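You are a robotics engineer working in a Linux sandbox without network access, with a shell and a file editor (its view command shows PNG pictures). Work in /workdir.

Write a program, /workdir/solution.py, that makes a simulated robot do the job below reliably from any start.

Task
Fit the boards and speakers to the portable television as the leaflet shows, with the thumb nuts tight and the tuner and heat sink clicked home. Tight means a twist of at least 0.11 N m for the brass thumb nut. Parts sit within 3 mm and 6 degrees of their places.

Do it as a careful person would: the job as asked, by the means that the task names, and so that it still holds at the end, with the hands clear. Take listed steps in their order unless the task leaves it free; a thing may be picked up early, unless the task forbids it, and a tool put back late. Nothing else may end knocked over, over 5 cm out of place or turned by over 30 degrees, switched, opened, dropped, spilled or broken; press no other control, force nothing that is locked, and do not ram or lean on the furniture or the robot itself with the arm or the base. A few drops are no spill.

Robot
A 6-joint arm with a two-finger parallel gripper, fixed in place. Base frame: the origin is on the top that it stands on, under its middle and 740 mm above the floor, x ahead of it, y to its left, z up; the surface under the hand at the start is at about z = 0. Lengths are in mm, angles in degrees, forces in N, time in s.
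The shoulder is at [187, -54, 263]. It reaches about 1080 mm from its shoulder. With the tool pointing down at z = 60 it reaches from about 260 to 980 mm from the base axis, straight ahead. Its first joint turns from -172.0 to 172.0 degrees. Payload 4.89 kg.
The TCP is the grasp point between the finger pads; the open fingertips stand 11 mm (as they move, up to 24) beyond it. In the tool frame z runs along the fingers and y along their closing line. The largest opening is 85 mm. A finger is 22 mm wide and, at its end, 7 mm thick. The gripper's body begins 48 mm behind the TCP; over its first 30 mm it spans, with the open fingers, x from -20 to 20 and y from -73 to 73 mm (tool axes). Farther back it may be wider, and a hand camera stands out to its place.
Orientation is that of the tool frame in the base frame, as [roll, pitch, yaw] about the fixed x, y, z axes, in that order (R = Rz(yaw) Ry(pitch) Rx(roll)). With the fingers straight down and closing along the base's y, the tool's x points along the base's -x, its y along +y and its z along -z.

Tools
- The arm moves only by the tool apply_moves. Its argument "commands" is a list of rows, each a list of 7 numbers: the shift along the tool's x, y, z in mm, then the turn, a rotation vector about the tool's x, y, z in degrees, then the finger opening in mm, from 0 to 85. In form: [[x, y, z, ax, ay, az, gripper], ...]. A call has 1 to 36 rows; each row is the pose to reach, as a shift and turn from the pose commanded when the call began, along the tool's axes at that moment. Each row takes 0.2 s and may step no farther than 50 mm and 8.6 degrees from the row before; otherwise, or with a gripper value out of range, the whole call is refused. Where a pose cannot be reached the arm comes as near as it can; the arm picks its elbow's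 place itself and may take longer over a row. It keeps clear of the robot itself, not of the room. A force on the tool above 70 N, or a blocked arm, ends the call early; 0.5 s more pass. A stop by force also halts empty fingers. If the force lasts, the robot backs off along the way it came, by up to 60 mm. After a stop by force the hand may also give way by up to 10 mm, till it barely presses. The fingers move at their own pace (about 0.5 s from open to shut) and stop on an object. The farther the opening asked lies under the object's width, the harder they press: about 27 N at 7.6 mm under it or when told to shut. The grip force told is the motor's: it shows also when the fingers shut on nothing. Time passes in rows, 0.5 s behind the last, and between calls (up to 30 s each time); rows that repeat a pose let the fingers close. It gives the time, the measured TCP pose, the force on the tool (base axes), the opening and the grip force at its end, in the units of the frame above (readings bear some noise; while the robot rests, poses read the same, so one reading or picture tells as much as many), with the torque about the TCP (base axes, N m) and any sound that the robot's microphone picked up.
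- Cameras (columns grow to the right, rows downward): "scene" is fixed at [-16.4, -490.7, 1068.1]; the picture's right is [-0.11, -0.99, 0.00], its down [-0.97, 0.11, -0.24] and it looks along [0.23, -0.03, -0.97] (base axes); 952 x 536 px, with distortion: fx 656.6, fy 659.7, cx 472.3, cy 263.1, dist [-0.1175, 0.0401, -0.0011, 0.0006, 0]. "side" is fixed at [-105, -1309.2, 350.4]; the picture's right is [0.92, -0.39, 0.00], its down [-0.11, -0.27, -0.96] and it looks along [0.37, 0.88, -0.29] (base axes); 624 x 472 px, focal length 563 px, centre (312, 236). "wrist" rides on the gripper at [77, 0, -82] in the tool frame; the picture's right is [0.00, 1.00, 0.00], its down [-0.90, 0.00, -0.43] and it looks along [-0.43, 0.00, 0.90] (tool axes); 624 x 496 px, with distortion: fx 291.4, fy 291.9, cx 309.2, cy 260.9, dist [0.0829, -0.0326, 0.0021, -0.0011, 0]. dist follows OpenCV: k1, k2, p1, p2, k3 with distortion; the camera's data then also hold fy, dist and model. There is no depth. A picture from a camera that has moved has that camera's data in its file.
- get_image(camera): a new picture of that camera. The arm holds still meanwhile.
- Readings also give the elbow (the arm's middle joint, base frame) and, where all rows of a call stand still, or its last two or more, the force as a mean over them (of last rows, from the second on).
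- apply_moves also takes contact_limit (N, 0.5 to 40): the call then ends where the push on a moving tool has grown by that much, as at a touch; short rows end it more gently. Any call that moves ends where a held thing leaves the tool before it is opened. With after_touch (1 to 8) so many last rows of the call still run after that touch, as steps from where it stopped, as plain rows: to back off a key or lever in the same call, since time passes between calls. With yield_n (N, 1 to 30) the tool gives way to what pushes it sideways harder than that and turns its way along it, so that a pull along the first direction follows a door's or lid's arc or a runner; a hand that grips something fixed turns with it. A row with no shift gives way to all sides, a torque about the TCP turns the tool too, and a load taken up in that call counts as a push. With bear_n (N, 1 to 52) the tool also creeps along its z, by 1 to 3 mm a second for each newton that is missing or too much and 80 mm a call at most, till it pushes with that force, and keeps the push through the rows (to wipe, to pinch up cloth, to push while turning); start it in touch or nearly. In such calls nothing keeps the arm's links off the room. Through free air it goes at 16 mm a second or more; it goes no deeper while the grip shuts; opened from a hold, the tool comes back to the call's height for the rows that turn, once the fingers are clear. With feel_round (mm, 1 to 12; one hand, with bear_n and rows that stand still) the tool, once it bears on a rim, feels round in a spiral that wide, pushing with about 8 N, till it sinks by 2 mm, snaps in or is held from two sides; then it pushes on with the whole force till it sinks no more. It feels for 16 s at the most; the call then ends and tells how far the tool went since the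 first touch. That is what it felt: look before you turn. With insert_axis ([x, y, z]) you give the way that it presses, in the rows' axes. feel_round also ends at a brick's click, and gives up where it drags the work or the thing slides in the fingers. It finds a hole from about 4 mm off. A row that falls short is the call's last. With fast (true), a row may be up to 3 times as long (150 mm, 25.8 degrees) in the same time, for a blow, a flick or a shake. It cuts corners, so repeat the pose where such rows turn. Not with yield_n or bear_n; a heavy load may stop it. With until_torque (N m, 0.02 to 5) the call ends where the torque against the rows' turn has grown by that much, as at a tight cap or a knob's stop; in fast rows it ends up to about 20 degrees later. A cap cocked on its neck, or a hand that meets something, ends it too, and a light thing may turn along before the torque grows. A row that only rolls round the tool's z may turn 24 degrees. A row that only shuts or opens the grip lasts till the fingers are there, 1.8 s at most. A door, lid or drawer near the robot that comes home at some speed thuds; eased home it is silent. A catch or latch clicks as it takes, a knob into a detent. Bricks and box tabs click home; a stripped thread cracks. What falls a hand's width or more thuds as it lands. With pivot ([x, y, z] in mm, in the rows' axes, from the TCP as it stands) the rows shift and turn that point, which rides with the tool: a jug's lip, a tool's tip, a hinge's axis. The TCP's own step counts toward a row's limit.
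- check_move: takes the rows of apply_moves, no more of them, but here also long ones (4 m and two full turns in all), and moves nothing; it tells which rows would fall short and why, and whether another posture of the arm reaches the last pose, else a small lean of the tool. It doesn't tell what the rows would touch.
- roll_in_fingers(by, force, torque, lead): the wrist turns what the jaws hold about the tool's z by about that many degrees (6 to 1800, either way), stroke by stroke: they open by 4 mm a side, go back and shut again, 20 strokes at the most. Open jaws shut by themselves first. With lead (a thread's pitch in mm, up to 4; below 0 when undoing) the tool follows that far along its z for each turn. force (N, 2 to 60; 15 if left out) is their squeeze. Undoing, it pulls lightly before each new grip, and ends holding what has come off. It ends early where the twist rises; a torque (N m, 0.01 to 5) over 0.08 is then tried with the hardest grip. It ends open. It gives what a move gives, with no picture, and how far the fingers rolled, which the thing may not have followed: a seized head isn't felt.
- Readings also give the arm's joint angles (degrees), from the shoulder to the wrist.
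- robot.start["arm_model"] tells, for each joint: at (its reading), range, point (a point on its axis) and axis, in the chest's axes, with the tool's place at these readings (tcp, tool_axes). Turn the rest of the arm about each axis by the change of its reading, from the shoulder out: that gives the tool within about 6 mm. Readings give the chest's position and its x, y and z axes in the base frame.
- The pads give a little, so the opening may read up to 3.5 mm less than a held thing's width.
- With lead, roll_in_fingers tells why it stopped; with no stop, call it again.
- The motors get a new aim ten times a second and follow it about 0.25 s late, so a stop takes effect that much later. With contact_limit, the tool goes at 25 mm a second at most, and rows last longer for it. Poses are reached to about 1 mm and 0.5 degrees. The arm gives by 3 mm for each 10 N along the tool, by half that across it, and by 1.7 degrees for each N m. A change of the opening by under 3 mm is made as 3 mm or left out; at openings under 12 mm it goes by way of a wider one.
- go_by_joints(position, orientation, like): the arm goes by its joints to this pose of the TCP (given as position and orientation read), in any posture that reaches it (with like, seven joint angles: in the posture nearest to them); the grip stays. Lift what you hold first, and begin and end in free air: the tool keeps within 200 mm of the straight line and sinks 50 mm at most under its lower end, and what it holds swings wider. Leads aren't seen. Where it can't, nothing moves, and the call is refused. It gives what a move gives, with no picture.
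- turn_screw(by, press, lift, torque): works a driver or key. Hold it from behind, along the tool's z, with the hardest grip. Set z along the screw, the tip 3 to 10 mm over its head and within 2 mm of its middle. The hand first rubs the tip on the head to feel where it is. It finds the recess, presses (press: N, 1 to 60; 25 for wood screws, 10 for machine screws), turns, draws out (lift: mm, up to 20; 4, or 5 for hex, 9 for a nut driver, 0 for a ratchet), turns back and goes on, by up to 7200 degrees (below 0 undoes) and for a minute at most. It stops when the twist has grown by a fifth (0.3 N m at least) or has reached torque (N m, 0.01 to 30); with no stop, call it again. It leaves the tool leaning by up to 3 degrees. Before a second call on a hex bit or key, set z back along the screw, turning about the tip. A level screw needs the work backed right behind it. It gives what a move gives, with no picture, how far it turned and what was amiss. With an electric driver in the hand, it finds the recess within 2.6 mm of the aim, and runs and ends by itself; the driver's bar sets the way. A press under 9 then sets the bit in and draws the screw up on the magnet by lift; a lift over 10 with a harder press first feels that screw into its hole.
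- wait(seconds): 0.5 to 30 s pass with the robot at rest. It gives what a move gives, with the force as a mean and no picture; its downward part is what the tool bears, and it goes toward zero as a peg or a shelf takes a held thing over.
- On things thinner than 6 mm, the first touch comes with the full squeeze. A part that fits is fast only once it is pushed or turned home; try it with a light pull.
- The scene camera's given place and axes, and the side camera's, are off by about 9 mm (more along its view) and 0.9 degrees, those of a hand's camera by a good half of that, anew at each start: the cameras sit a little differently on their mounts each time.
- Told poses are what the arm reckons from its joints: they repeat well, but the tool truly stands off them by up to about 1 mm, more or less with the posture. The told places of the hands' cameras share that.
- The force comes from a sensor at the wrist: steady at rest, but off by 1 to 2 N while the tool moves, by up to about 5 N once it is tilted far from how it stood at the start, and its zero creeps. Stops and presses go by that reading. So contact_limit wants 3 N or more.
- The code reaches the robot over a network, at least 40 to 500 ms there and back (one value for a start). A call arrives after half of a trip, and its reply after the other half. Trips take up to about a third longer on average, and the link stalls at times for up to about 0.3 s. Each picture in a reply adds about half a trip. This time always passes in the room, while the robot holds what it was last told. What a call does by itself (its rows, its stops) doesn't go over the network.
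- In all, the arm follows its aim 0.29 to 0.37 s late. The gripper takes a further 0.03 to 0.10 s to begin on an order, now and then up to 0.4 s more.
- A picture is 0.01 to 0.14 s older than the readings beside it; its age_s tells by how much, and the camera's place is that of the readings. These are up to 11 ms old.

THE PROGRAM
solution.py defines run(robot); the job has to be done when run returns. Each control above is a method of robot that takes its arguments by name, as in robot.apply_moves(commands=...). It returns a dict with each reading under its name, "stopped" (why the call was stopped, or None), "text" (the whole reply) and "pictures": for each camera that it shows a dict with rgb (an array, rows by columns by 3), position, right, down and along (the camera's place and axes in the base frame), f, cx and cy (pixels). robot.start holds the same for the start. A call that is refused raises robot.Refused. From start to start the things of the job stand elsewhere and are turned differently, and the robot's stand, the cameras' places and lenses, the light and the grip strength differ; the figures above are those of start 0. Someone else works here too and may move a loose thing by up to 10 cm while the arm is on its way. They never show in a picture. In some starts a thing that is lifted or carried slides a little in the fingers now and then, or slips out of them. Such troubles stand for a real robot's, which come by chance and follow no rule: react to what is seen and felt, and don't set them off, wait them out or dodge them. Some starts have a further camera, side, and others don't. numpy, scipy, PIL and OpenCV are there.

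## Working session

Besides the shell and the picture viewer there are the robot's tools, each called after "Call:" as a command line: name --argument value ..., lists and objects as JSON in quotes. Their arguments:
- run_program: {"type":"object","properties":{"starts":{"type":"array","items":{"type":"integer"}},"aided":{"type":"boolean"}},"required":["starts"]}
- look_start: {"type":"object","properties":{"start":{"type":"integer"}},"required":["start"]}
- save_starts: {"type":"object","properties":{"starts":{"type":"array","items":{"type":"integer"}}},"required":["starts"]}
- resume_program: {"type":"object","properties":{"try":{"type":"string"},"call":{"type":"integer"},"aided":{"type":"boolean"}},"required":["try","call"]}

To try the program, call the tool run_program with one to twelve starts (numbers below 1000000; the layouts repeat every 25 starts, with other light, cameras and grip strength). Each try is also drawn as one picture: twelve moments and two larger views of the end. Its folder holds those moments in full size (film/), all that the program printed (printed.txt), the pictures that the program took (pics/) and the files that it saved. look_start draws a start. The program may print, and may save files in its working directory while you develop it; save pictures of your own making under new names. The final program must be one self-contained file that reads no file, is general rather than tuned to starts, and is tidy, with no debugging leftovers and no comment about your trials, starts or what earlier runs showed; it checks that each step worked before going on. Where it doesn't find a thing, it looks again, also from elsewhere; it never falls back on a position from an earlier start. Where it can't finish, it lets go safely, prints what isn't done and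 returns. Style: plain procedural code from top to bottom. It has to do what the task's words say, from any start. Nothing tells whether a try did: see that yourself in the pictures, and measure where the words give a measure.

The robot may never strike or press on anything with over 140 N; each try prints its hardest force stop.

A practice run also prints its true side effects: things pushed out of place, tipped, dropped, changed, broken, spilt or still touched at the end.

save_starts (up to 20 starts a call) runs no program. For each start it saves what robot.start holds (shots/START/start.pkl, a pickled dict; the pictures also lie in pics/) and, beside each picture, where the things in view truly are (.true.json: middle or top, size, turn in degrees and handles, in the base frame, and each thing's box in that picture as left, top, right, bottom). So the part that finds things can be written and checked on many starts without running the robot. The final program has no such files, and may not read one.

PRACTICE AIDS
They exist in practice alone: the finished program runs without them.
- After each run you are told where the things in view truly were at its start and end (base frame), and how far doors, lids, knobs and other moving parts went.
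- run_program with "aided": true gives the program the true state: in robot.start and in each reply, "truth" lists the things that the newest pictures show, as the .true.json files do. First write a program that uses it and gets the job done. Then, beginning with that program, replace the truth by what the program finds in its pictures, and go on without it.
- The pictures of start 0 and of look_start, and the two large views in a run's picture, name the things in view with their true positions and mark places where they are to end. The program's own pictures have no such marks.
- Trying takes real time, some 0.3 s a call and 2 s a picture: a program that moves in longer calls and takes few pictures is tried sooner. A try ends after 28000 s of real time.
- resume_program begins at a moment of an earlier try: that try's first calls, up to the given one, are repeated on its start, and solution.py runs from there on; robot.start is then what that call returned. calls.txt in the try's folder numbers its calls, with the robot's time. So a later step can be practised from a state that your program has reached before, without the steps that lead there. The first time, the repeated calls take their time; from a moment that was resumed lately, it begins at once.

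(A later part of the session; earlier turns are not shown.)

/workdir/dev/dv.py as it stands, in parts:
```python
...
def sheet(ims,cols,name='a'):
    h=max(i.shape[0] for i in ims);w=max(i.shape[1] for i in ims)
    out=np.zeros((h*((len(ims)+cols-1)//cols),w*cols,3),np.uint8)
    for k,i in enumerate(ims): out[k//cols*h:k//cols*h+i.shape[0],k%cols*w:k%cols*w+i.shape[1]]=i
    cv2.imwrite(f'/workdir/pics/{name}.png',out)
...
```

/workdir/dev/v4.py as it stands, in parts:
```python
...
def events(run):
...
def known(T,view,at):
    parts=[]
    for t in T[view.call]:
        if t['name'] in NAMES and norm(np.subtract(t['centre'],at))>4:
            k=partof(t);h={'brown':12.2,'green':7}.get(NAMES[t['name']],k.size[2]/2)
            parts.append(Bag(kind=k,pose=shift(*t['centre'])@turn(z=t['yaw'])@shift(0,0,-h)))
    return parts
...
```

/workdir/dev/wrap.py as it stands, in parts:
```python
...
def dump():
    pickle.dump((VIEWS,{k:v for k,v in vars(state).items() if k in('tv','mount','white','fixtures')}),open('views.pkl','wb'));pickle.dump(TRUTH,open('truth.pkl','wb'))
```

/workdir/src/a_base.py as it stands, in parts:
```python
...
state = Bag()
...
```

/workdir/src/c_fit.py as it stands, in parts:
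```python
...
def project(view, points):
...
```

```bash
cd /workdir && cat src/f_find.py src/h_see.py src/i_plan.py
```

```text
# ---------------------------------------------------------------- the television and the hand camera's mount

TV_LOOK = make_look([oblong(340, 224)], PLATE, 5, range(0, 180, 2), [(0.35, 1.4), (-1.2, 0.1), (-2, 2)],
                    [oblong(6, 50, x) for x in (-178, 178)])


def find_tv():
    """Look round from high up till a picture shows the television. Returns whether it was found."""
    outward = state.tool[:2, 3] - SHOULDER[:2]
    inward = shift(*SHOULDER) @ turn(z=max(-95 - state.joints[0], 0)) @ shift(*-SHOULDER)
    go_straight(inward @ shift(*outward * min(560 / norm(outward) - 1, 0), max(430 - state.tool[2, 3], 0)) @ state.aim)
    first = np.degrees(np.arctan2(outward[1], outward[0]))
    for lean, pan in product((10, 30), sorted(range(-80, 101, 30), key=lambda pan: abs(pan - 0.6 * first))):
        if not travel(shift(*SHOULDER[:2]) @ turn(z=pan) @ shift(380, 0, 440) @ turn(y=-lean) @ DOWN, 1, 85):
            continue
        view, fits = snap(), []
        for found, flip in product(spot(TV_LOOK, make_map(view, PLATE, 600, 2.5, state.fixtures), 2), BOTH):
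            guesses = [shift(*along_sight(view, found.point, PLATE + z) - PLATE * UP) @ turn(z=found.yaw + flip + angle)
                       for z in (-10, 0, 10) for angle in (-2, 0, 2)]
            fits.append(fit(TV, scan(TV, guesses, view, 20, 2.5)[0][1], [view], [5, 5, 8, 0.5, 0.5, 2], others=state.fixtures))
        pose, support = best_of(fits)
        log("tv", pan, [round(s, 2) for p, s in fits])
        if support > 0.65:
            place_room(shift(*pose[:2, 3]) @ turn(z=heading(pose)))
            return True
    return False


def place_room(tv, leaflet=None):
    """Put the bench's fixtures round the television. Till the leaflet is measured, it gets a wide berth."""
    cards = [tv @ shift(x, 150) @ LEAN for x in (-70, 70)] if leaflet is None else [leaflet]
    state.tv = state.bench = tv
    state.fixtures = state.fixtures[:2] + [(TV, tv), (BENCH, tv), (CARD, tv @ shift(575, 170, 59) @ LEAN)]
    state.fixtures += [(CARD, card) for card in cards] + [(CARD_FOOT, card @ inv(LEAN)) for card in cards]


def fit_leaflet(view):
    guesses = [state.tv @ shift(x, 166) @ turn(z=yaw) @ LEAN for x in range(-125, 126, 50) for yaw in range(-9, 10, 3)]
    return best_of(fit(CARD, pose, [view], [5, 3, 2, 0.7, 1, 1], (6, 4, 3, 2)) for _, pose in scan(CARD, guesses, view, 24, 4)[:8])


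def find_leaflet():
    """Measure where the leaflet stands, so that the hand may work close to it."""
    for x in (0, 150, -150):
        view = look_at(carry(state.tv, (x, 90, 0)), 450)
        leaflet, support = fit_leaflet(view) if view else (None, 0)
        log("leaflet", support)
        if support > 0.85:
            place_room(state.tv, leaflet)
            return


def calibrate():
    """Spin the camera over the television to find the television's pose and the camera's mount."""
    views, found = [], []
    over = shift(*state.tv[:2, 3], 175) @ DOWN
    over = over @ turn(z=-joints_for(over @ turn(z=1), 1)[5])
    for roll in np.array([135, 45, -45, -135]) * (1 if state.joints[5] > 0 else -1):
        if travel(over @ turn(z=roll), 1, 85):
            view = snap()
            guesses = [shift(0, 0, z) @ state.tv @ turn(z=a) for z in (-7, 0, 7) for a in (-2, 0, 2)]
            pose, support = fit(TV, scan(TV, guesses, view, 27, 3)[0][1], [view], [3, 3, 5, 0.4, 0.4, 1], (6, 4, 3, 2, 1.5))
            log("cal", rp(pose), support)
            if support > 0.4:
                views.append(view)
                found.append(pose)
    if len(views) < 3:
        return False
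    rows = np.concatenate([np.c_[np.eye(3)[:, :2], -view.told[:3, :3]] for view in views])
    x, y, *offset = np.linalg.lstsq(rows, np.concatenate([pose[:3, 3] for pose in found]), rcond=None)[0]
    tv = shift(x, y) @ turn(z=heading(found[0]))

    def arrange(n):
        return tv @ shift(*n[:2]) @ turn(z=n[2]), [view.told @ shift(*offset) @ to_pose(n[3:]) for view in views]

    numbers, support = adjust(TV, views, arrange, [3, 3, 1, 4, 4, 4, 1, 1, 1], (5, 4, 3, 2, 1.5, 1.5))
    state.mount = shift(*offset) @ to_pose(numbers[3:])
    place_room(arrange(numbers)[0])
    plate = carry(state.tv, [(x, y, PLATE) for x in range(-90, 70, 10) for y in range(-90, 91, 10)])
    colours = np.concatenate([sample(view.log, project(view, plate[shown(view, plate)])[None])[0] for view in views])
    state.white = np.median(colours[:, [0, 2]] - colours[:, [1]], axis=0)
    log("calibrated", rp(state.tv), to_row(state.mount), support, state.white)
    return support > 0.5


def begin(robot):
    note(robot.start)
    state.robot, state.aim, state.grip, state.held = robot, state.tool, 85, None
    state.parts, state.lost, state.mount, state.white = [], None, np.eye(4), np.zeros(2)
    state.fixtures = [(TABLE, np.eye(4)), (STAND, np.eye(4))]
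    state.lens_place = carry(inv(state.tool), robot.start["pictures"]["wrist"]["position"])


# ---------------------------------------------------------------- finding the parts

def tints(view, points):
    """Redness and blueness at points, with 0 for brightness."""
    log = sample(view.log, project(view, points)[None])[0]
    return np.c_[log[:, [0, 2]] - log[:, [1]] - state.white, np.zeros(len(log))]


def right_way_round(kind, view, score, pose):
    """How likely a part is turned this way: the tuner tells by its brass socket, the heat sink by its fins."""
    if kind is KINDS.tuner:
        points = carry(pose, [(-8, y, z) for y in (-15, -18, -21) for z in (9, 11)])
        points = points[shown(view, points, [(TUNER_CASE, pose)])]
        return np.mean(tints(view, points) @ [1, -1, 0]) if len(points) else 0.25
    return scan(SINK_TOP, [pose], view, 0, 1)[0][0] if kind is KINDS.sink else score


def settle(kind, view, found, others):
    """Fit a kind's model to a spotted outline, which may be its top or its foot. Returns its pose and the support."""
    fits = []
    nudges = (-3, 0, 3) if len(kind.look.yaws) > 1 else (0,)
    for rest, level in [(2, THICK), (16, THICK)] if kind.board else [(0, kind.look.height), (0, 3)]:
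        place = shift(*along_sight(view, found.point, rest + level) - level * UP)
        ranked = [scan(kind.model, [place @ turn(z=found.yaw + flip + nudge) for nudge in nudges], view, 6 + 4.5 * kind.board, 1.5)[0]
                  for flip in kind.flips]
        ranked.sort(key=lambda result: -right_way_round(kind, view, *result))
        reaches = (6, 4, 3, 2, 1.5) if kind.board else (3, 2, 1.5)
        fits += [fit(kind.model, pose, [view], kind.slack, reaches, others) for _, pose in ranked[:1 + kind.board]]
    return best_of(fits)


def in_view(part, view, others, share, slant):
    """Whether at least this share of a part would show, at a slant from straight above of no more than this."""
    sight = view.eye[:3, 3] - part.pose[:3, 3]
    return norm(sight[:2]) < slant * sight[2] and shown(view, carry(part.pose, part.kind.model.points[::3]), others).mean() >= share


def on_a_board(kind, pose, view):
    """Whether a small thing is ringed by a board's colour, as the board's own components are."""
    ring = carry(pose, np.c_[np.r_[disc(2 * kind.radius + 14), disc(2 * kind.radius + 34)], np.full(48, 13)])
    ring = ring[shown(view, ring, state.fixtures[1:])]
    colours = tints(view, ring) if len(ring) else np.zeros((1, 3))
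    return np.mean(np.maximum(likeness(colours, BROWN_TINT), likeness(colours, GREEN_TINT))) > 0.35


def overlap(a, b):
    middle = np.array([[*carry(a.pose, a.kind.model.boxes[0, :3]), 5]])
    return gap_to_boxes(middle, pack_boxes([(b.kind.model, b.pose)]), 0.3) < 0


def sightings(view):
    """The loose parts that a view shows, the large kinds first."""
    height = view.eye[2, 3]
    flat = make_map(view, 13, 0.9 * height + 20, max(height / 290, 0.8), state.fixtures)
    parts = []
    for kind in vars(KINDS).values():
        for found in spot(kind.look, flat, 2 * kind.count):
            guess = Bag(kind=kind, pose=shift(*found.point[:2]))
            if any(overlap(guess, other) for other in parts) or kind.radius < 30 and on_a_board(kind, guess.pose, view):
                continue
            others = state.fixtures + [(other.kind.model, other.pose) for other in parts]
            pose, support = settle(kind, view, found, others[1:])
            part = Bag(kind=kind, pose=pose, support=support, score=found.score, trouble=0)
            if support * min(found.score / 0.35 + kind.board, 1) > kind.clear and in_view(part, view, others[1:], 0.7, 1.0) and not any(overlap(part, other) for other in parts):
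                parts.append(part)
    return parts


def middle(part):
    return carry(part.pose, part.kind.size * UP / 2)


def stray_slack(kind):
    return np.array([4, 4, 4, 10, 10, 6 * (not kind.ring)]) * [1, 1, 1 + (kind.radius > 30), 1, 1, 1]


def ground_under(view, point, height, others):
    """The level of the surface on which a thing rests whose middle is seen at a point and lies this high above it."""
    boxes = pack_boxes(others)
    broad = boxes.size[:, :2].min(1) > 10.5
    boxes = Bag(middle=boxes.middle[broad], axes=boxes.axes[broad], size=boxes.size[broad])
    feet = ((level, along_sight(view, point, level + height) - height * UP) for level in range(72, 0, -2))
    return next((level for level, foot in feet if gap_to_boxes(np.array([[*foot, 0.5]]), boxes) < 0), 0)


def settle_stray(kind, view, found, others):
    """Fit a kind's model to a spotted outline in every way that it may lie. Returns its pose and the support."""
    ground = ground_under(view, found.point, kind.size[2] / 2, [thing for thing in others if thing[0] is not kind.model])
    guesses = []
    for lie, rise in product(kind.lies, (0, 12, 24) if kind.radius > 30 else (0,)):
        rest = lying(kind.size, lie)
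        level = carry(rest, kind.size * UP / 2)[2]
        place = shift(*along_sight(view, found.point, ground + rise + 1.3 * level) - 1.3 * level * UP)
        guesses += [place @ turn(z=found.yaw + yaw) @ rest for yaw in range(0, 360 if tilt(lie) or not kind.ring else 1, 90 - 70 * kind.ring)]
    ranked = scan(kind.model, guesses, view, 4.5 + 6 * (kind.radius > 30), 1.5)
    reaches = (6, 4, 3, 2, 1.5) if kind.radius > 30 else (3, 2, 1.5)
    return best_of(fit(kind.model, pose, [view], stray_slack(kind) * [0.7, 0.7, 0.7, 1, 1, 1], reaches, others[1:]) for _, pose in ranked[:5])


def strays(kind, view, levels, span):
    """What may be a part of this kind that lies anyhow and on anything, the likeliest first."""
    others, parts, tried = things(), [], []
    boxes = pack_boxes(others[1:])
    boxes.size = boxes.size * (boxes.size[:, :1] > 3)
    for level in levels:
        flat = make_map(view, level, span, max((view.eye[2, 3] - level) / 290, 0.8), others)
        for found in (found for look in kind.looks for found in spot(look, flat, 5)):
            pose, support = settle_stray(kind, view, found, others)
            part = Bag(kind=kind, pose=pose, support=support, score=found.score, trouble=0)
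            if gap_to_boxes(np.array([[*middle(part), -1]]), boxes) > 0 and in_view(part, view, others[1:], 0.6, 1.0):
                parts.append(part)
    return sorted(parts, key=lambda part: -part.support * min(part.score / 0.35, 1) ** 0.5)


def take_stock(view):
    """Bring the list of loose parts up to date with a view."""
    seen = sightings(view)
    others = state.fixtures[1:] + [(part.kind.model, part.pose) for part in seen]
    state.parts = seen + [old for old in state.parts if not in_view(old, view, others, 0.95, 0.65)
                          and not any(overlap(old, new) or overlap(new, old) for new in seen)]


# ---------------------------------------------------------------- choosing a grip

APPROACH, HOVER = 55.0, 14.0


def stances(poses, away, hand, boxes):
    """The ways to stand at one of the poses and at its stand-off, each with a cost for tight room."""
    found = []
    for (k, pose), side in product(enumerate(poses), (1, -1)):
        joints = joints_for(pose, side)
        gap = -1 if joints is None else path_gap(line(away(pose), pose, 20)[::-1] + [away(pose)], side, hand, boxes)
        if gap > 0.8:
            has_exit = cache(partial(ways_up, away(pose), side, hand, boxes))
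            found.append(Bag(number=k, pose=pose, side=side, joints=joints, cost=40 * np.exp(-gap / 2.5), has_exit=has_exit))
    return found


def pick_stances(kind, pose, grip, boxes):
    return stances([pose @ spin @ grip.pose for spin in kind.spins], lambda tool: tool @ shift(0, 0, -APPROACH),
                   np.r_[hand_shape(grip.opening), hand_shape(grip.width + 2)], boxes)


def place_stances(kind, goal, grip, boxes):
    return stances([goal @ spin @ grip.pose for spin in kind.spins], lambda tool: shift(0, 0, kind.entry + HOVER) @ tool,
                   hand_shape(grip.release), boxes)


def choose_grip(kind, pose, goal, boxes):
    """The cheapest grip that takes a part from a pose and lets it be set at the goal (if there is one), or None."""
    best = None
    for grip in kind.grips:
        if best and grip.cost + 8 > best.cost:
            break
        picks = pick_stances(kind, pose, grip, boxes)
        places = picks if goal is None or not picks else place_stances(kind, goal, grip, boxes)
        plans = [Bag(grip=grip, pick=pick, place=place, cost=grip.cost + pick.cost + place.cost + effort(pick.joints, state.joints)
                     + 2 * effort(place.joints, pick.joints)) for pick, place in product(picks, places)]
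        plans = sorted(plans + [best] * bool(best), key=lambda plan: plan.cost)
        best = next((plan for plan in plans if plan.pick.has_exit() and plan.place.has_exit()), None)
    return best


def make_plan(part, goal):
    """A grip that brings the part to the goal, or else any grip, with which it can be put in a better place."""
    boxes = obstacles(part)
    return choose_grip(part.kind, part.pose, goal, boxes) or choose_grip(part.kind, part.pose, None, boxes)


def spare_places(kind):
    """Free places on the table where the arm works well, the best first."""
    boxes, places = pack_boxes(things()[1:]), []
    for x, y, yaw in product(range(-480, 481, 40), range(-280, 121, 40), range(0, 360 // len(kind.spins), 45)):
        place = state.bench @ shift(x, y) @ turn(z=yaw)
        room = gap_to_boxes(place_balls(place, load_shape(kind.model, np.eye(4))), boxes, 0.3)
        if room > 10:
            places.append((abs(norm(place[:2, 3] - SHOULDER[:2]) - 520) - 4 * min(room, 50), len(places), place))
    return [place for *_, place in sorted(places)]
```

```bash
cd /workdir && cat src/j_handle.py src/k_job.py dev/wrap.py dev/m5.py dev/dv.py
```

```text
# ---------------------------------------------------------------- searching and picking up

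BENCH_SPOTS = [(-370, 150), (-370, -80), (0, -240), (330, -200), (330, 130)]
MORE_SPOTS = [(0, 140), (200, 140), (-200, 140), (330, 260), (-370, 290), (450, -40), (280, -40), (450, -260), (200, -260),
              (-200, -260), (-450, -240), (-480, 30)]


def loose(kind):
    return [part for part in state.parts if part.kind is kind]


def survey(spots, distance, wanted=None):
    """Look at spots of the bench, the nearest first, till a part of the wanted kind shows."""
    points = [carry(state.bench, (x, y, 0)) for x, y in spots]
    while points and not (wanted and loose(wanted)):
        points.sort(key=lambda point: norm(point[:2] - state.tool[:2, 3]))
        view = look_at(points.pop(0), distance)
        if view:
            take_stock(view)
            log("survey", {n: len(loose(k)) for n, k in vars(KINDS).items() if loose(k)})


def search(kind):
    """Look for a part round where one was lost, then over the whole bench."""
    if state.lost is not None:
        survey([carry(inv(state.bench), state.lost)[:2]], 300, kind)
    survey(BENCH_SPOTS, 380, kind)
    survey(MORE_SPOTS, 280, kind)


def forget(part):
    state.parts = [other for other in state.parts if other is not part]
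    state.lost = part.pose[:3, 3]


def holding():
    return state.held is not None and abs(state.reply["opening"] - state.held.width) < 4.5


def lower(goal, limit, step=2.0):
    """Go straight to a tool pose till the push reaches the limit. Returns how far above it the tool stopped."""
    start = state.aim
    if not follow(line(start, goal, step) + [goal], contact_limit=limit):
        way = goal[:3, 3] - start[:3, 3]
        state.aim = blend(start, goal, np.clip((state.tool[:3, 3] - start[:3, 3]) @ way / (way @ way + 1e-9), 0, 1))
    log("lower", state.tool[:3, 3] - goal[:3, 3], state.reply["contact_force"], (state.reply["stopped"] or "")[:30], state.reply.get("heard"))
    return state.tool[2, 3] - goal[2, 3]


def let_go(opening):
    """Open the fingers and draw them up and away."""
    set_fingers(min(opening, 85))
    state.held = None
    clear = shift(0, 0, 12) @ state.aim @ shift(0, 0, -12)
    follow(line(state.aim, clear, 12) + line(clear, shift(0, 0, 33) @ clear, 25))


def look_closely(part, near):
    """Look at a part from close above. Returns its new entry in the list, or None, and the view."""
    view = look_at(part.pose[:3, 3], 190 + 0.7 * part.kind.radius, near)
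    if view is None:
        return part, None
    forget(part)
    known = list(state.parts)
    take_stock(view)
    seen = [new for new in loose(part.kind) if not any(new is old for old in known) and apart(new.pose, part.pose) < 25]
    return (seen[0] if seen else None), view


def pick_up(part, goal):
    """Look at the part, grip it and check the grip. Returns whether it is held."""
    kind = part.kind
    plan = make_plan(part, goal)
    part, above = look_closely(part, plan and plan.pick.joints)
    plan = part and make_plan(part, goal)
    if not plan or not travel(plan.pick.pose @ shift(0, 0, -APPROACH), plan.pick.side, plan.grip.opening):
        log("NO WAY" if plan else "NO PLAN" if part else "NOT SEEN", kind.name)
        if part:
            part.trouble += 1
        return False
    log("look", kind.name, rp(part.pose), part.support, "grip", plan.grip.cost, plan.grip.width, "cost", plan.cost, plan.pick.side)
    view, others = snap(), things(part)[1:]
    pose, support = fit(kind.model, part.pose @ kind.spins[plan.pick.number], [view], kind.slack / 2, others=others)
    log("hover", rp(pose), support)
    forget(part)
    if support < 0.75 * kind.clear or apart(pose, part.pose) > 4:
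        log("MOVED")
        return False
    pose = fit(kind.model, pose, [view, above] if above else [view], kind.slack / 2 + [0, 0, 1, 0, 0, 0], (2, 1.5), others)[0]
    tool = pose @ plan.grip.pose
    if go_straight(tool @ shift(0, 0, -30), 25) and lower(tool, 6, 5) < 2.5:
        set_fingers(plan.grip.width - 9)
        seen, support = fit(kind.model, pose, [snap()], kind.slack * [0.4, 0.4, 0.1, 0.1, 0.2, 0.4], others=others)
        log("grip", state.reply["opening"], state.reply["finger_force"], state.reply["contact_force"], to_row(inv(pose) @ seen), support)
        state.held = Bag(kind=kind, pose=inv(seen) @ state.tool, width=plan.grip.width, release=plan.grip.release, support=support)
        if holding() and support > 0.5 * kind.clear:
            return True
    log("MISSED")
    let_go(plan.grip.opening)
    return False


# ---------------------------------------------------------------- setting parts in place

def measure_hold(view):
    """Find how the held part sits in the fingers now."""
    held, model = state.held, state.held.kind.model
    pose, frame = state.tool @ inv(held.pose), state.tool @ shift(0, 0, 18)
    spin = 0.5 * (len(held.kind.spins) < 3)
    same = fit(model, pose, [view], [0.5, 0.4, 0.5, 0.5, 1, spin], frame=frame)
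    log("hand", to_row(inv(frame) @ same[0] @ inv(pose) @ frame), same[1], state.reply["opening"])
    held.pose = inv(same[0]) @ state.tool


def aim_at(goal, view):
    """The goal as this view of the television has it."""
    others = state.fixtures[3:] + [(state.held.kind.model, state.tool @ inv(state.held.pose))]
    tv, support = fit(TV, state.tv, [view], [1, 1, 1, 0.1, 0.1, 0.15], (3, 2, 1.5), others, goal)
    log("tv", to_row(inv(goal) @ tv @ inv(state.tv) @ goal), support)
    return tv @ inv(state.tv) @ goal if support > 0.4 else goal


def carry_over(goal):
    """Bring the held part over a goal. Returns the goal turned as the part will come down on it, or None."""
    kind = state.held.kind
    options = place_stances(kind, goal, state.held, obstacles())
    for stance in sorted(options, key=lambda stance: stance.cost + effort(stance.joints, state.joints))[:3]:
        if holding() and travel(shift(0, 0, kind.entry + HOVER) @ stance.pose, stance.side):
            return goal @ kind.spins[stance.number]
    log("CARRY FAILED", len(options), state.reply["stopped"], state.reply["opening"], rp(state.tool))
    return None


def set_on(goal):
    """Carry the held part over its goal and slide it on till it bears. Returns whether it got that far."""
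    held, kind = state.held, state.held.kind
    goal = carry_over(goal)
    for attempt in range(4 * (goal is not None)):
        view = snap()
        if not holding():
            break
        measure_hold(view)
        tool = aim_at(goal, view) @ held.pose
        go_straight(shift(0, 0, kind.entry + 3) @ tool, 6)
        left = lower(shift(0, 0, -1.5) @ tool, 5) - 1.5
        if not holding():
            break
        if left < {"brass thumb nut": 8.3, "tuner": 3.4, "heat sink": 3.4}.get(kind.name, 3):
            return True
        log("BLOCKED", left)
        go_straight(shift(0, 0, kind.entry + 5) @ tool, 6)
    return False


def put_aside(goal):
    """Set the held part down on the table, if possible where a new grip will bring it to the goal, and let go."""
    held, kind, boxes = state.held, state.held.kind, obstacles()
    places = (place for place in spare_places(kind) if place_stances(kind, place, held, boxes))
    places = [place for _, place in zip(range(12), places)]
    good = (place for place in places if choose_grip(kind, place, goal, boxes))
    for place in chain(islice(good, 2), places[:2]):
        place = carry_over(place)
        if not holding():
            return
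        if place is not None:
            measure_hold(snap())
            lower(shift(0, 0, -4) @ place @ held.pose, 5)
            break
    else:
        lower(shift(0, 0, -state.tool[2, 3]) @ state.aim, 5)
    log("PUT ASIDE", rp(state.tool @ inv(held.pose)))
    let_go(held.release)


def click_home():
    """Push the held part down till it snaps in. Returns whether it did."""
    lower(shift(0, 0, -12) @ state.aim, 24, 0.6)
    snapped = "snap" in state.reply["text"] or "click" in state.reply["text"]
    go_straight(shift(0, 0, 0.3 * max(state.reply["contact_force"][2], 0)) @ state.aim)
    return snapped


def tighten(goal):
    """Run the nut on the stud down with the wrist and tighten it. Returns whether the twist was reached."""
    boxes, hand = obstacles(), hand_shape(30)
    options = []
    for side in (1, -1):
        tools = [shift(0, 0, 5.5) @ goal @ spin @ KINDS.nut.grips[0].pose for spin in KINDS.nut.spins]
        joints = [joints_for(tool, side) for tool in tools]
        free = {round(j[5]): clearance(j, hand, boxes, 3) > 2 for j in joints if j is not None}
        for tool, j in zip(tools, joints):
            if j is not None and free[round(j[5])]:
                room = min([abs(roll - j[5]) for roll in free if not free[roll]] + [172 - abs(j[5]), 125])
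                options.append((effort(j, state.joints) - room / 3, len(options), tool, side, room))
    for _, _, tool, side, room in sorted(options)[:3]:
        if travel(shift(0, 0, 20) @ tool, side, 28) and lower(tool, 6, 5) < 2:
            break
    else:
        return False
    log("thread", side, room, state.joints)
    for _ in range(3):
        note(state.robot.roll_in_fingers(by=1440, force=15, torque=0.15, lead=0.8))
        state.aim, state.grip = state.tool, 28
        log("rolled", state.reply.get("fingers rolled"), state.reply["stopped"], state.reply.get("heard"), state.tool[2, 3] - tool[2, 3], state.joints[5])
        if "torque" in (state.reply["stopped"] or ""):
            break
    tight = "torque" in (state.reply["stopped"] or "")
    let_go(28)
    return tight


def seated(kind, goal):
    """Whether a picture shows the part at its goal."""
    others = [thing for thing in state.fixtures[2:]]
    view = snap()
    pose, support = best_of(fit(kind.model, shift(0, 0, z) @ goal, [view], [0.3, 0.3, 2, 1, 1, 0.5], others=others) for z in (0, 3))
    log("seat", to_row(inv(goal) @ pose), support)
    return support > 0.6 * kind.clear and pose[2, 3] - goal[2, 3] < 2.2


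def fit_part(kind, goal):
    """Fetch a part of this kind and fit it at the goal. Returns whether that worked."""
    for _ in range(10):
        if not loose(kind):
            search(kind)
        if not loose(kind):
            return False
        if not pick_up(min(loose(kind), key=lambda part: 1000 * part.trouble + apart(part.pose, goal)), goal):
            continue
        if not set_on(goal):
            if holding():
                put_aside(goal)
            else:
                log("SLIP", rp(state.tool))
            state.held, state.lost = None, state.tool[:3, 3]
            survey([carry(inv(state.bench), state.lost)[:2]], 300)
            continue
        done = click_home() if kind in (KINDS.tuner, KINDS.sink) else True
        let_go(state.held.release)
        if kind is KINDS.nut:
            done = tighten(goal)
        if not (seated(kind, goal) and done): log("NOT SEATED", done)
        state.fixtures.append((kind.model, goal))
        return True
    return False


# ---------------------------------------------------------------- the job

SIGNAL_BOARD = shift(50, -2, PLATE + 12)
STEPS = ([(KINDS.spacer, shift(*stud, PLATE)) for stud in STUDS]
         + [(KINDS.brown, shift(-50, 70, PLATE + 12)), (KINDS.green, SIGNAL_BOARD)]
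         + [(KINDS.nut, shift(*stud, PLATE + 12 + THICK)) for stud in STUDS]
         + [(KINDS.tuner, SIGNAL_BOARD @ shift(-30, -8, THICK)), (KINDS.sink, SIGNAL_BOARD @ shift(31, -6, THICK))]
         + [(KINDS.bush, shift(*peg, PLATE)) for peg in PEGS]
         + [(KINDS.speaker, shift(x, -78, PLATE)) for x in (-90, 90)])


import pickle, time, os
np.set_printoptions(suppress=True, linewidth=220, precision=2)
def rp(p): return np.r_[p[:3,3],heading(p),tilt(p)]
def log(*a): print(f"[{CALLS[0]} {state.reply['t']:.0f}]",*[round(float(x),2) if isinstance(x,(float,np.floating)) else x for x in a],file=open('log.txt','a'))
CALLS=[0];TRUTH={}
class Counted:
    def __init__(s,r): s.r=r;s.start=r.start;s.Refused=r.Refused
    def __getattr__(s,n):
        def f(**k):
            CALLS[0]+=1
            r=getattr(s.r,n)(**k)
            if n=='get_image' and r.get('truth') is not None: TRUTH[CALLS[0]]=r['truth']
            if isinstance(r,dict) and n!='check_move' and ('heard' in r['text'] or r.get('stopped') and not k.get('contact_limit')): log('  !',n,r.get('stopped'),r.get('heard'),np.round(r['position']))
            return r
        return f
def keep(tag):
    d={k:v for k,v in vars(state).items() if k not in('robot','reply')}
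    pickle.dump((d,CALLS[0]),open(f'state_{tag}.pkl','wb'));log('KEPT',tag)
def restore(robot,path):
    d,CALLS[0]=pickle.load(open(path,'rb'));vars(state).update(d);state.robot=robot;note(robot.start)
    for p in state.parts: p.kind=[k for k in vars(KINDS).values() if k.name==p.kind.name][0]

_snap=snap;VIEWS=[]
def snap():
    v=_snap();v.call=CALLS[0];VIEWS.append(dict(call=CALLS[0],told=v.told,tool=state.tool,opening=state.reply['opening'],mount=state.mount));return v
def dump():
    pickle.dump((VIEWS,{k:v for k,v in vars(state).items() if k in('tv','mount','white','fixtures')}),open('views.pkl','wb'));pickle.dump(TRUTH,open('truth.pkl','wb'))
def job(robot,first=0):
    for n,(kind,place) in list(enumerate(STEPS))[first:]:
        keep(n)
        if not fit_part(kind,state.tv@place): print('FAILED',n,kind.name);return
    print('ALL DONE')
def run(robot):
    robot=Counted(robot);begin(robot)
    try:
        if not find_tv() or not calibrate(): print('NO TV');return
        find_leaflet();survey(BENCH_SPOTS,380);job(robot)
    except Exception:
        import traceback;t=traceback.format_exc();log(t);print('CRASH',t.splitlines()[-1])
    finally: dump()
import sys,glob,json,pickle,os
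sys.path.insert(0,'/workdir/dev')
exec(''.join(open(f).read() for f in sorted(glob.glob('/workdir/src/[a-x]_*.py'))))
np.set_printoptions(suppress=True,linewidth=200,precision=2)
def told(c):
    T=np.eye(4);T[:3,:3]=Rotation.from_matrix(np.array([c['right'],c['down'],c['along']]).T).as_matrix();T[:3,3]=c['position'];return T
def oldviews(run):
    X,_=pickle.load(open('/workdir/dev/cal0.pkl','rb'));vs=[]
    for o in pickle.load(open(f'/workdir/runs/{run}/out.pkl','rb')):
        v=make_view(o['c'],told(o['c'])@to_pose(X));v.raw=told(o['c']);v.r=o['r']
        T=np.eye(4);T[:3,:3]=Rotation.from_euler('xyz',o['r']['orientation'],degrees=True).as_matrix();T[:3,3]=o['r']['position'];v.screens=[(hand_model(o['r']['opening']),T)];vs.append(v)
    return vs
def show(view,items,zoom=3,pad=12,size=None,gain=1):
    pts=[edges_seen(m,p,view) for m,p in items];allp=np.concatenate([p[1] for p in pts])
    if not len(allp): return np.zeros((size or 50,size or 50,3),np.uint8)
    lo=allp.min(0)-pad;hi=allp.max(0)+pad
    if size: zoom=size/max(hi-lo);mid=(lo+hi)/2;lo=mid-size/zoom/2;dim=(size,size)
    else: dim=tuple(((hi-lo)*zoom).astype(int))
    M=np.array([[zoom,0,-lo[0]*zoom],[0,zoom,-lo[1]*zoom]])
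    im=cv2.warpAffine(np.clip(255*(view.rgb[:,:,::-1]/255)**(1/gain),0,255).astype(np.uint8),M,dim,flags=cv2.INTER_CUBIC)
    for q in allp: cv2.circle(im,tuple(np.round((q-lo)*zoom*16).astype(int)),16,(255,0,255),-1,cv2.LINE_AA,4)
    return im
def sheet(ims,cols,name='a'):
    h=max(i.shape[0] for i in ims);w=max(i.shape[1] for i in ims)
    out=np.zeros((h*((len(ims)+cols-1)//cols),w*cols,3),np.uint8)
    for k,i in enumerate(ims): out[k//cols*h:k//cols*h+i.shape[0],k%cols*w:k%cols*w+i.shape[1]]=i
    cv2.imwrite(f'/workdir/pics/{name}.png',out)
def rp(p): return np.r_[p[:3,3],heading(p),tilt(p)]
def measure_rect(views,pose,L,Wd,x,y,z,sign,kind=None,zs=0.01):
    kind=kind or oblong;v=np.array([L,Wd,x,y,z],float)
    for reach in (4,3,2,1.5,1.5):
        m=make_model([mark(kind(*v[:4]),v[4],sign)],1.5);A=[];b=[]
        for view in views:
            s,px,n=edges_seen(m,pose,view)
            if not len(s): continue
            o,c=find_edges(view,px,n,m.sign[s],reach);P=m.points[s];J=[]
            for d in (np.c_[(P[:,0]-v[2])/v[0],0*P[:,:2]],np.c_[0*P[:,0],(P[:,1]-v[3])/v[1],0*P[:,0]],[1,0,0],[0,1,0],[0,0,1]):
                J.append(((project(view,carry(pose,P+.01*np.array(d)))-px)*n).sum(1)/.01)
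            w=np.sqrt(c/(1+(o/reach*2)**2)**2);A.append(np.transpose(J)*w[:,None]);b.append(o*w)
        if not A: return None
        A=np.concatenate(A);b=np.concatenate(b);v+=np.linalg.solve(A.T@A+np.diag([.01,.01,.01,.01,1/zs**2]),A.T@b)
    return v
log=print
def loadrun(run):
    d=glob.glob(f'/workdir/runs/{run}')[0];V,S=pickle.load(open(d+'/views.pkl','rb'));vars(state).update(S);state.parts=[];state.held=None
    fs=[f for f in sorted(glob.glob(d+'/pics/*_wrist.png')) if not f.endswith('000_wrist.png')];vs=[]
    assert len(fs)==len(V),(len(fs),len(V))
    for f,o in zip(fs,V):
        c=json.load(open(f[:-3]+'json'));c['rgb']=cv2.imread(f)[:,:,::-1]
        v=make_view(c,o['told']@S['mount'],[(hand_model(o['opening']),o['tool'])]);v.told=o['told'];v.tool=o['tool'];v.call=o['call'];v.file=f;vs.append(v)
    return vs
NAMES={'white spacer':'spacer','blue bush':'bush','brass thumb nut':'nut','brown supply board':'brown','green signal board':'green','silver tuner':'tuner','black heat sink':'sink','slim speaker':'speaker'}
def truth(start):
    out=[]
    for f in glob.glob(f'/workdir/shots/{start%25}/pics/*.true.json'):
        for t in json.load(open(f))['things']:
            if t['name'] in NAMES and not any(o[0]==NAMES[t['name']] and norm(np.subtract(o[1],t['centre']))<3 for o in out): out.append((NAMES[t['name']],np.array(t['centre']),t['yaw'],t.get('tilt',0)))
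    return out
def loadstate(run,n):
    S,_=pickle.load(open(f'/workdir/runs/{run}/state_{n}.pkl','rb'));vars(state).update(S)
    for p in state.parts: p.kind=[k for k in vars(KINDS).values() if k.name==p.kind.name][0]
```

```bash
cd /workdir && ls runs | tail -30 && ls runs/018_start225 | head -40 && cat dev/v4.py dev/m7.py && ls pics | head -30
```

```text
015_start110
015_start111
015_start112
015_start114
015_start119
015_start121
016_start102
016_start103
016_start109
016_start118
016_start122
016_start136
016_start146
017_start200
017_start202
017_start204
017_start214
018_start225
018_start226
018_start227
018_start228
018_start229
018_start230
018_start231
018_start232
019_start231
020_start250
020_start256
020_start262
020_start267
calls.txt
film
film.png
log.txt
pics
printed.txt
solution.py
state_0.pkl
state_1.pkl
state_2.pkl
state_3.pkl
truth.pkl
views.pkl
from dv import *
import re,time
def partof(t):
    k=getattr(KINDS,NAMES[t['name']]);return k
def events(run):
    vs={v.call:v for v in loadrun(run)};T=pickle.load(open(f'/workdir/runs/{run}/truth.pkl','rb'));calls=sorted(vs)
    state.fixtures=[f for f in state.fixtures if len(f[0].points)!=len(SPACER.points) or True][:7]
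    for l in open(f'/workdir/runs/{run}/log.txt'):
        m=re.search(r'\[(\d+) .*LANDED (.*) (slow|fast) (\[.*\]) tilt (\d+)',l)
        if not m: continue
        c=int(m[1]);at=np.array(eval(m[4]));tl=int(m[5]);kind=getattr(KINDS,NAMES[m[2]]);i=calls.index(c)
        use=calls[i:i+(3 if tl>10 or at[2]>30 else 1)]
        yield kind,at,tl,[vs[c] for c in use],T
def known(T,view,at):
    parts=[]
    for t in T[view.call]:
        if t['name'] in NAMES and norm(np.subtract(t['centre'],at))>4:
            k=partof(t);h={'brown':12.2,'green':7}.get(NAMES[t['name']],k.size[2]/2)
            parts.append(Bag(kind=k,pose=shift(*t['centre'])@turn(z=t['yaw'])@shift(0,0,-h)))
    return parts
if __name__=='__main__':
  for run in sys.argv[1:]:
    for kind,at,tl,views,T in events(run):
        if tl<10 and at[2]<10 and kind.ring: continue
        out=[]
        for n,v in enumerate(views):
            if n and norm(project(v,at[None])[0]-[310,215])>70: continue
            state.parts=known(T,v,at);t0=time.time()
            r=strays(kind,v,(13,47),0.9*v.eye[2,3]+20) if n==0 else strays(kind,v,(at[2]+4,),2*kind.radius+40)
            ok=[norm(middle(p)[:2]-at[:2])<8 for p in r];q=lambda p:p.support*min(p.score/.35,1)**.5
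            g=[p for p,o in zip(r,ok) if o];b=[p for p,o in zip(r,ok) if not o]
            out.append((f"s{g[0].support:.2f}/{g[0].score:.2f} t{tilt(g[0].pose):.0f} e{norm(middle(g[0])[:2]-at[:2]):.0f}/{middle(g[0])[2]-at[2]:.0f}" if g else 'MISS')+(f" F{b[0].support:.2f}/{b[0].score:.2f}{'!' if not ok[0] else ''}" if b else '')+(f' {time.time()-t0:.0f}s' if n==0 else ''))
        print(run[-3:],views[0].call,kind.name.split()[-1],f't{tl} z{at[2]:.0f}:',' | '.join(out),flush=True)
def run(robot):
    robot=Counted(robot);begin(robot);dice=np.random.default_rng(int(abs(robot.start['position'][0])))
    try:
        if not find_tv() or not calibrate(): print('NO TV');return
        find_leaflet();survey(BENCH_SPOTS,380)
        todo=[p for k in ('tuner','sink','speaker','nut','bush','spacer','green') for p in loose(getattr(KINDS,k))]
        todo=[Bag(kind=p.kind,pose=p.pose) for p in todo]
        for k,old in enumerate(todo):
            near=[p for p in loose(old.kind) if apart(p.pose,old.pose)<20]
            goal=state.tv@[pl for kk,pl in STEPS if kk is old.kind][0]
            if not near or not pick_up(near[0],goal): continue
            held=state.held;options=place_stances(held.kind,goal,held,obstacles())
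            st=min(options,key=lambda s:s.cost+effort(s.joints,state.joints))
            hand=np.r_[hand_shape(held.width),load_shape(held.kind.model,held.pose)]
            route=st.side==state.side and find_route(state.aim,shift(0,0,30)@st.pose,st.side,hand,obstacles())
            if not route: let_go(held.release);continue
            slow=k%2
            if slow: route=[p for a,b in zip([state.aim]+route,route) for p in (blend(a,b,.5),b)]
            route=route[:30];n=int(dice.integers(min(3+3*slow,len(route)-2),max(len(route)*0.7,4+3*slow)))
            rows=rows_for(route[:n+3])
            for r in rows[n:]: r[6]=held.width+8
            note(robot.apply_moves(commands=rows));state.aim=state.tool;state.grip=held.width+8;state.held=None
            at=(route[min(n+1,len(route)-1)]@inv(held.pose))[:3,3]
            if state.reply['opening']<held.width+3: set_fingers(held.width+8)
            log('DROP',held.kind.name,'slow' if slow else 'fast',at)
            view=look_at(at*[1,1,0],330)
            if view is None: continue
            name={'tuner':'silver tuner','heat sink':'black heat sink'}.get(held.kind.name,held.kind.name)
            known=[p.pose[:2,3] for p in state.parts]+done
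            new=[t for t in TRUTH.get(view.call,[]) if t['name']==name and all(norm(np.subtract(t['centre'][:2],q))>8 for q in known)]
            if not new: log('LANDED ?');continue
            t=min(new,key=lambda t:norm(np.subtract(t['centre'][:2],at[:2])));done.append(np.array(t['centre'][:2]))
            log('LANDED',name,'slow' if slow else 'fast',t['centre'],'tilt',t['tilt'],'roll',round(norm(np.subtract(t['centre'][:2],at[:2]))))
            state.fixtures.append((held.kind.model,shift(*t['centre'][:2],t['centre'][2]-held.kind.model.boxes[0,5])))
            if t['tilt']>10 or t['centre'][2]>30:
                look_at(np.array(t['centre'],float),170)
                j=state.joints+[0,0,0,0,0,-100 if state.joints[5]>0 else 100]
                look_at(np.array(t['centre'],float),150,j)
    except Exception:
        import traceback;t=traceback.format_exc();log(t);print('CRASH',t.splitlines()[-1])
    finally: dump()
done=[]
a.png
b.png
c.png
m0.png
m1.png
m2.png
m3.png
```

View /workdir/start0/pics/000_scene.png

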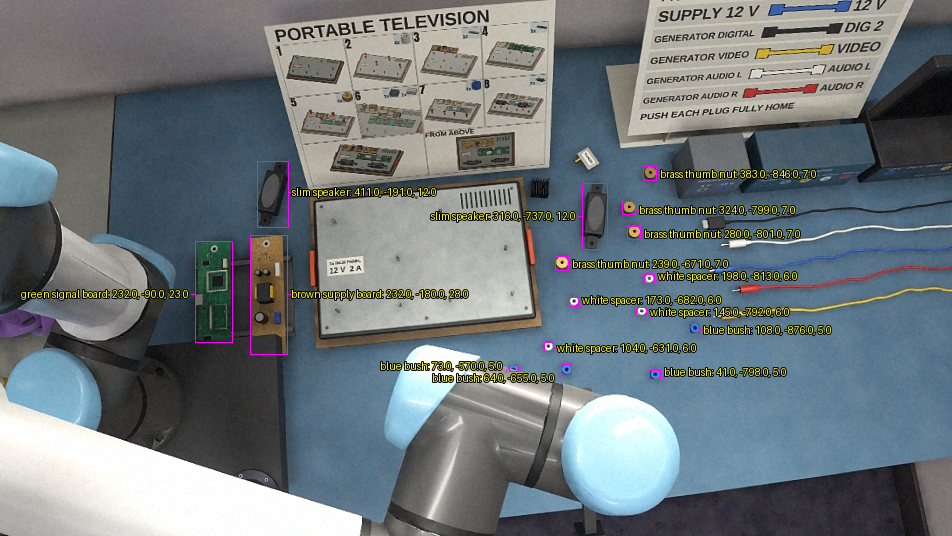

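```bash
cd /workdir && cat > dev/w1.py <<'EOF'
from v4 import *
E=[]
for run in ('020_start250','020_start256','020_start262','020_start267'):
    for kind,at,tl,views,T in events(run):
        close=[v for v in views[1:] if norm(project(v,at[None])[0]-[310,215])<70]
        if len(close)==2:
            t=[t for t in T[views[0].call] if norm(np.subtract(t['centre'],at))<1][0]
            E.append(dict(run=run,kind=kind.name,at=at,tl=tl,views=views,parts=[(p.kind.name,p.pose) for p in known(T,views[0],at)],fixtures=state.fixtures,white=state.white,t=t))
            print(len(E)-1,run,views[0].call,kind.name,at,tl,t['yaw'],t['size'])
pickle.dump(E,open('/tmp/events.pkl','wb'))
ims=[]
for e in E:
    for v in e['views'][1:2]:
        c=project(v,e['at'][None])[0];r=22 if 'speaker' not in e['kind'] and 'board' not in e['kind'] else 75
        if e['kind'] in('tuner','heat sink'): r=32
        z=80/(r*291/165);M=np.array([[z,0,80-c[0]*z],[0,z,80-c[1]*z]])
        im=cv2.warpAffine(v.rgb[:,:,::-1].astype(np.uint8),M,(160,160),flags=cv2.INTER_CUBIC);cv2.putText(im,f"{len(ims)} t{e['tl']}",(2,12),0,.45,(0,255,255),1);ims.append(im)
sheet(ims,8)
EOF
cd dev && python3 w1.py
```

```text
0 020_start250 90 slim speaker [ 237. -580.   46.] 0 62.0 [118.0, 34.0, 24.0]
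1 020_start250 111 brass thumb nut [ 262. -791.    9.] 90 -167.0 [20.0, 20.0, 14.0]
2 020_start250 157 brass thumb nut [ 316. -506.   41.] 0 -126.0 [20.0, 20.0, 14.0]
3 020_start250 191 blue bush [ 170. -395.   39.] 0 -144.0 [15.0, 15.0, 10.0]
4 020_start250 211 blue bush [ 111. -545.    7.] 90 119.0 [15.0, 15.0, 10.0]
5 020_start250 259 white spacer [ 274. -548.   40.] 180 100.0 [13.0, 13.0, 12.0]
6 020_start250 279 white spacer [ 285. -676.    6.] 90 176.0 [13.0, 13.0, 12.0]
7 020_start256 91 slim speaker [ 342. -611.   17.] 90 -156.0 [118.0, 34.0, 24.0]
8 020_start256 111 brass thumb nut [ 472. -513.   12.] 144 -137.0 [20.0, 20.0, 14.0]
9 020_start256 146 brass thumb nut [ 456. -490.    9.] 90 118.0 [20.0, 20.0, 14.0]
10 020_start256 180 blue bush [ 390. -578.   19.] 49 167.0 [15.0, 15.0, 10.0]
11 020_start256 214 blue bush [ 176. -513.    5.] 180 110.0 [15.0, 15.0, 10.0]
12 020_start256 262 white spacer [ 279. -634.    6.] 90 22.0 [13.0, 13.0, 12.0]
13 020_start256 282 white spacer [ 337. -454.   40.] 90 108.0 [13.0, 13.0, 12.0]
14 020_start256 302 white spacer [ 284. -455.   40.] 0 -87.0 [13.0, 13.0, 12.0]
15 020_start256 326 green signal board [ 337. -280.   41.] 0 -52.0 [200.0, 56.0, 15.0]
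16 020_start262 91 slim speaker [ 682. -351.   46.] 0 178.0 [118.0, 34.0, 24.0]
17 020_start262 209 white spacer [ 709. -222.   40.] 0 71.0 [13.0, 13.0, 12.0]
18 020_start262 229 white spacer [ 720. -269.   40.] 0 122.0 [13.0, 13.0, 12.0]
19 020_start262 260 white spacer [ 658. -227.   40.] 0 144.0 [13.0, 13.0, 12.0]
20 020_start267 77 slim speaker [ 403. -181.   17.] 90 112.0 [118.0, 34.0, 24.0]
21 020_start267 100 slim speaker [ 257. -649.   24.] 90 -45.0 [118.0, 34.0, 24.0]
22 020_start267 130 brass thumb nut [ 359. -405.   41.] 0 146.0 [20.0, 20.0, 14.0]
23 020_start267 167 blue bush [ 202. -506.   39.] 0 -55.0 [15.0, 15.0, 10.0]
24 020_start267 201 blue bush [ 165. -648.    5.] 180 142.0 [15.0, 15.0, 10.0]
25 020_start267 235 white spacer [ 297. -417.   40.] 0 61.0 [13.0, 13.0, 12.0]
26 020_start267 283 white spacer [ 248. -448.   40.] 90 165.0 [13.0, 13.0, 12.0]
```

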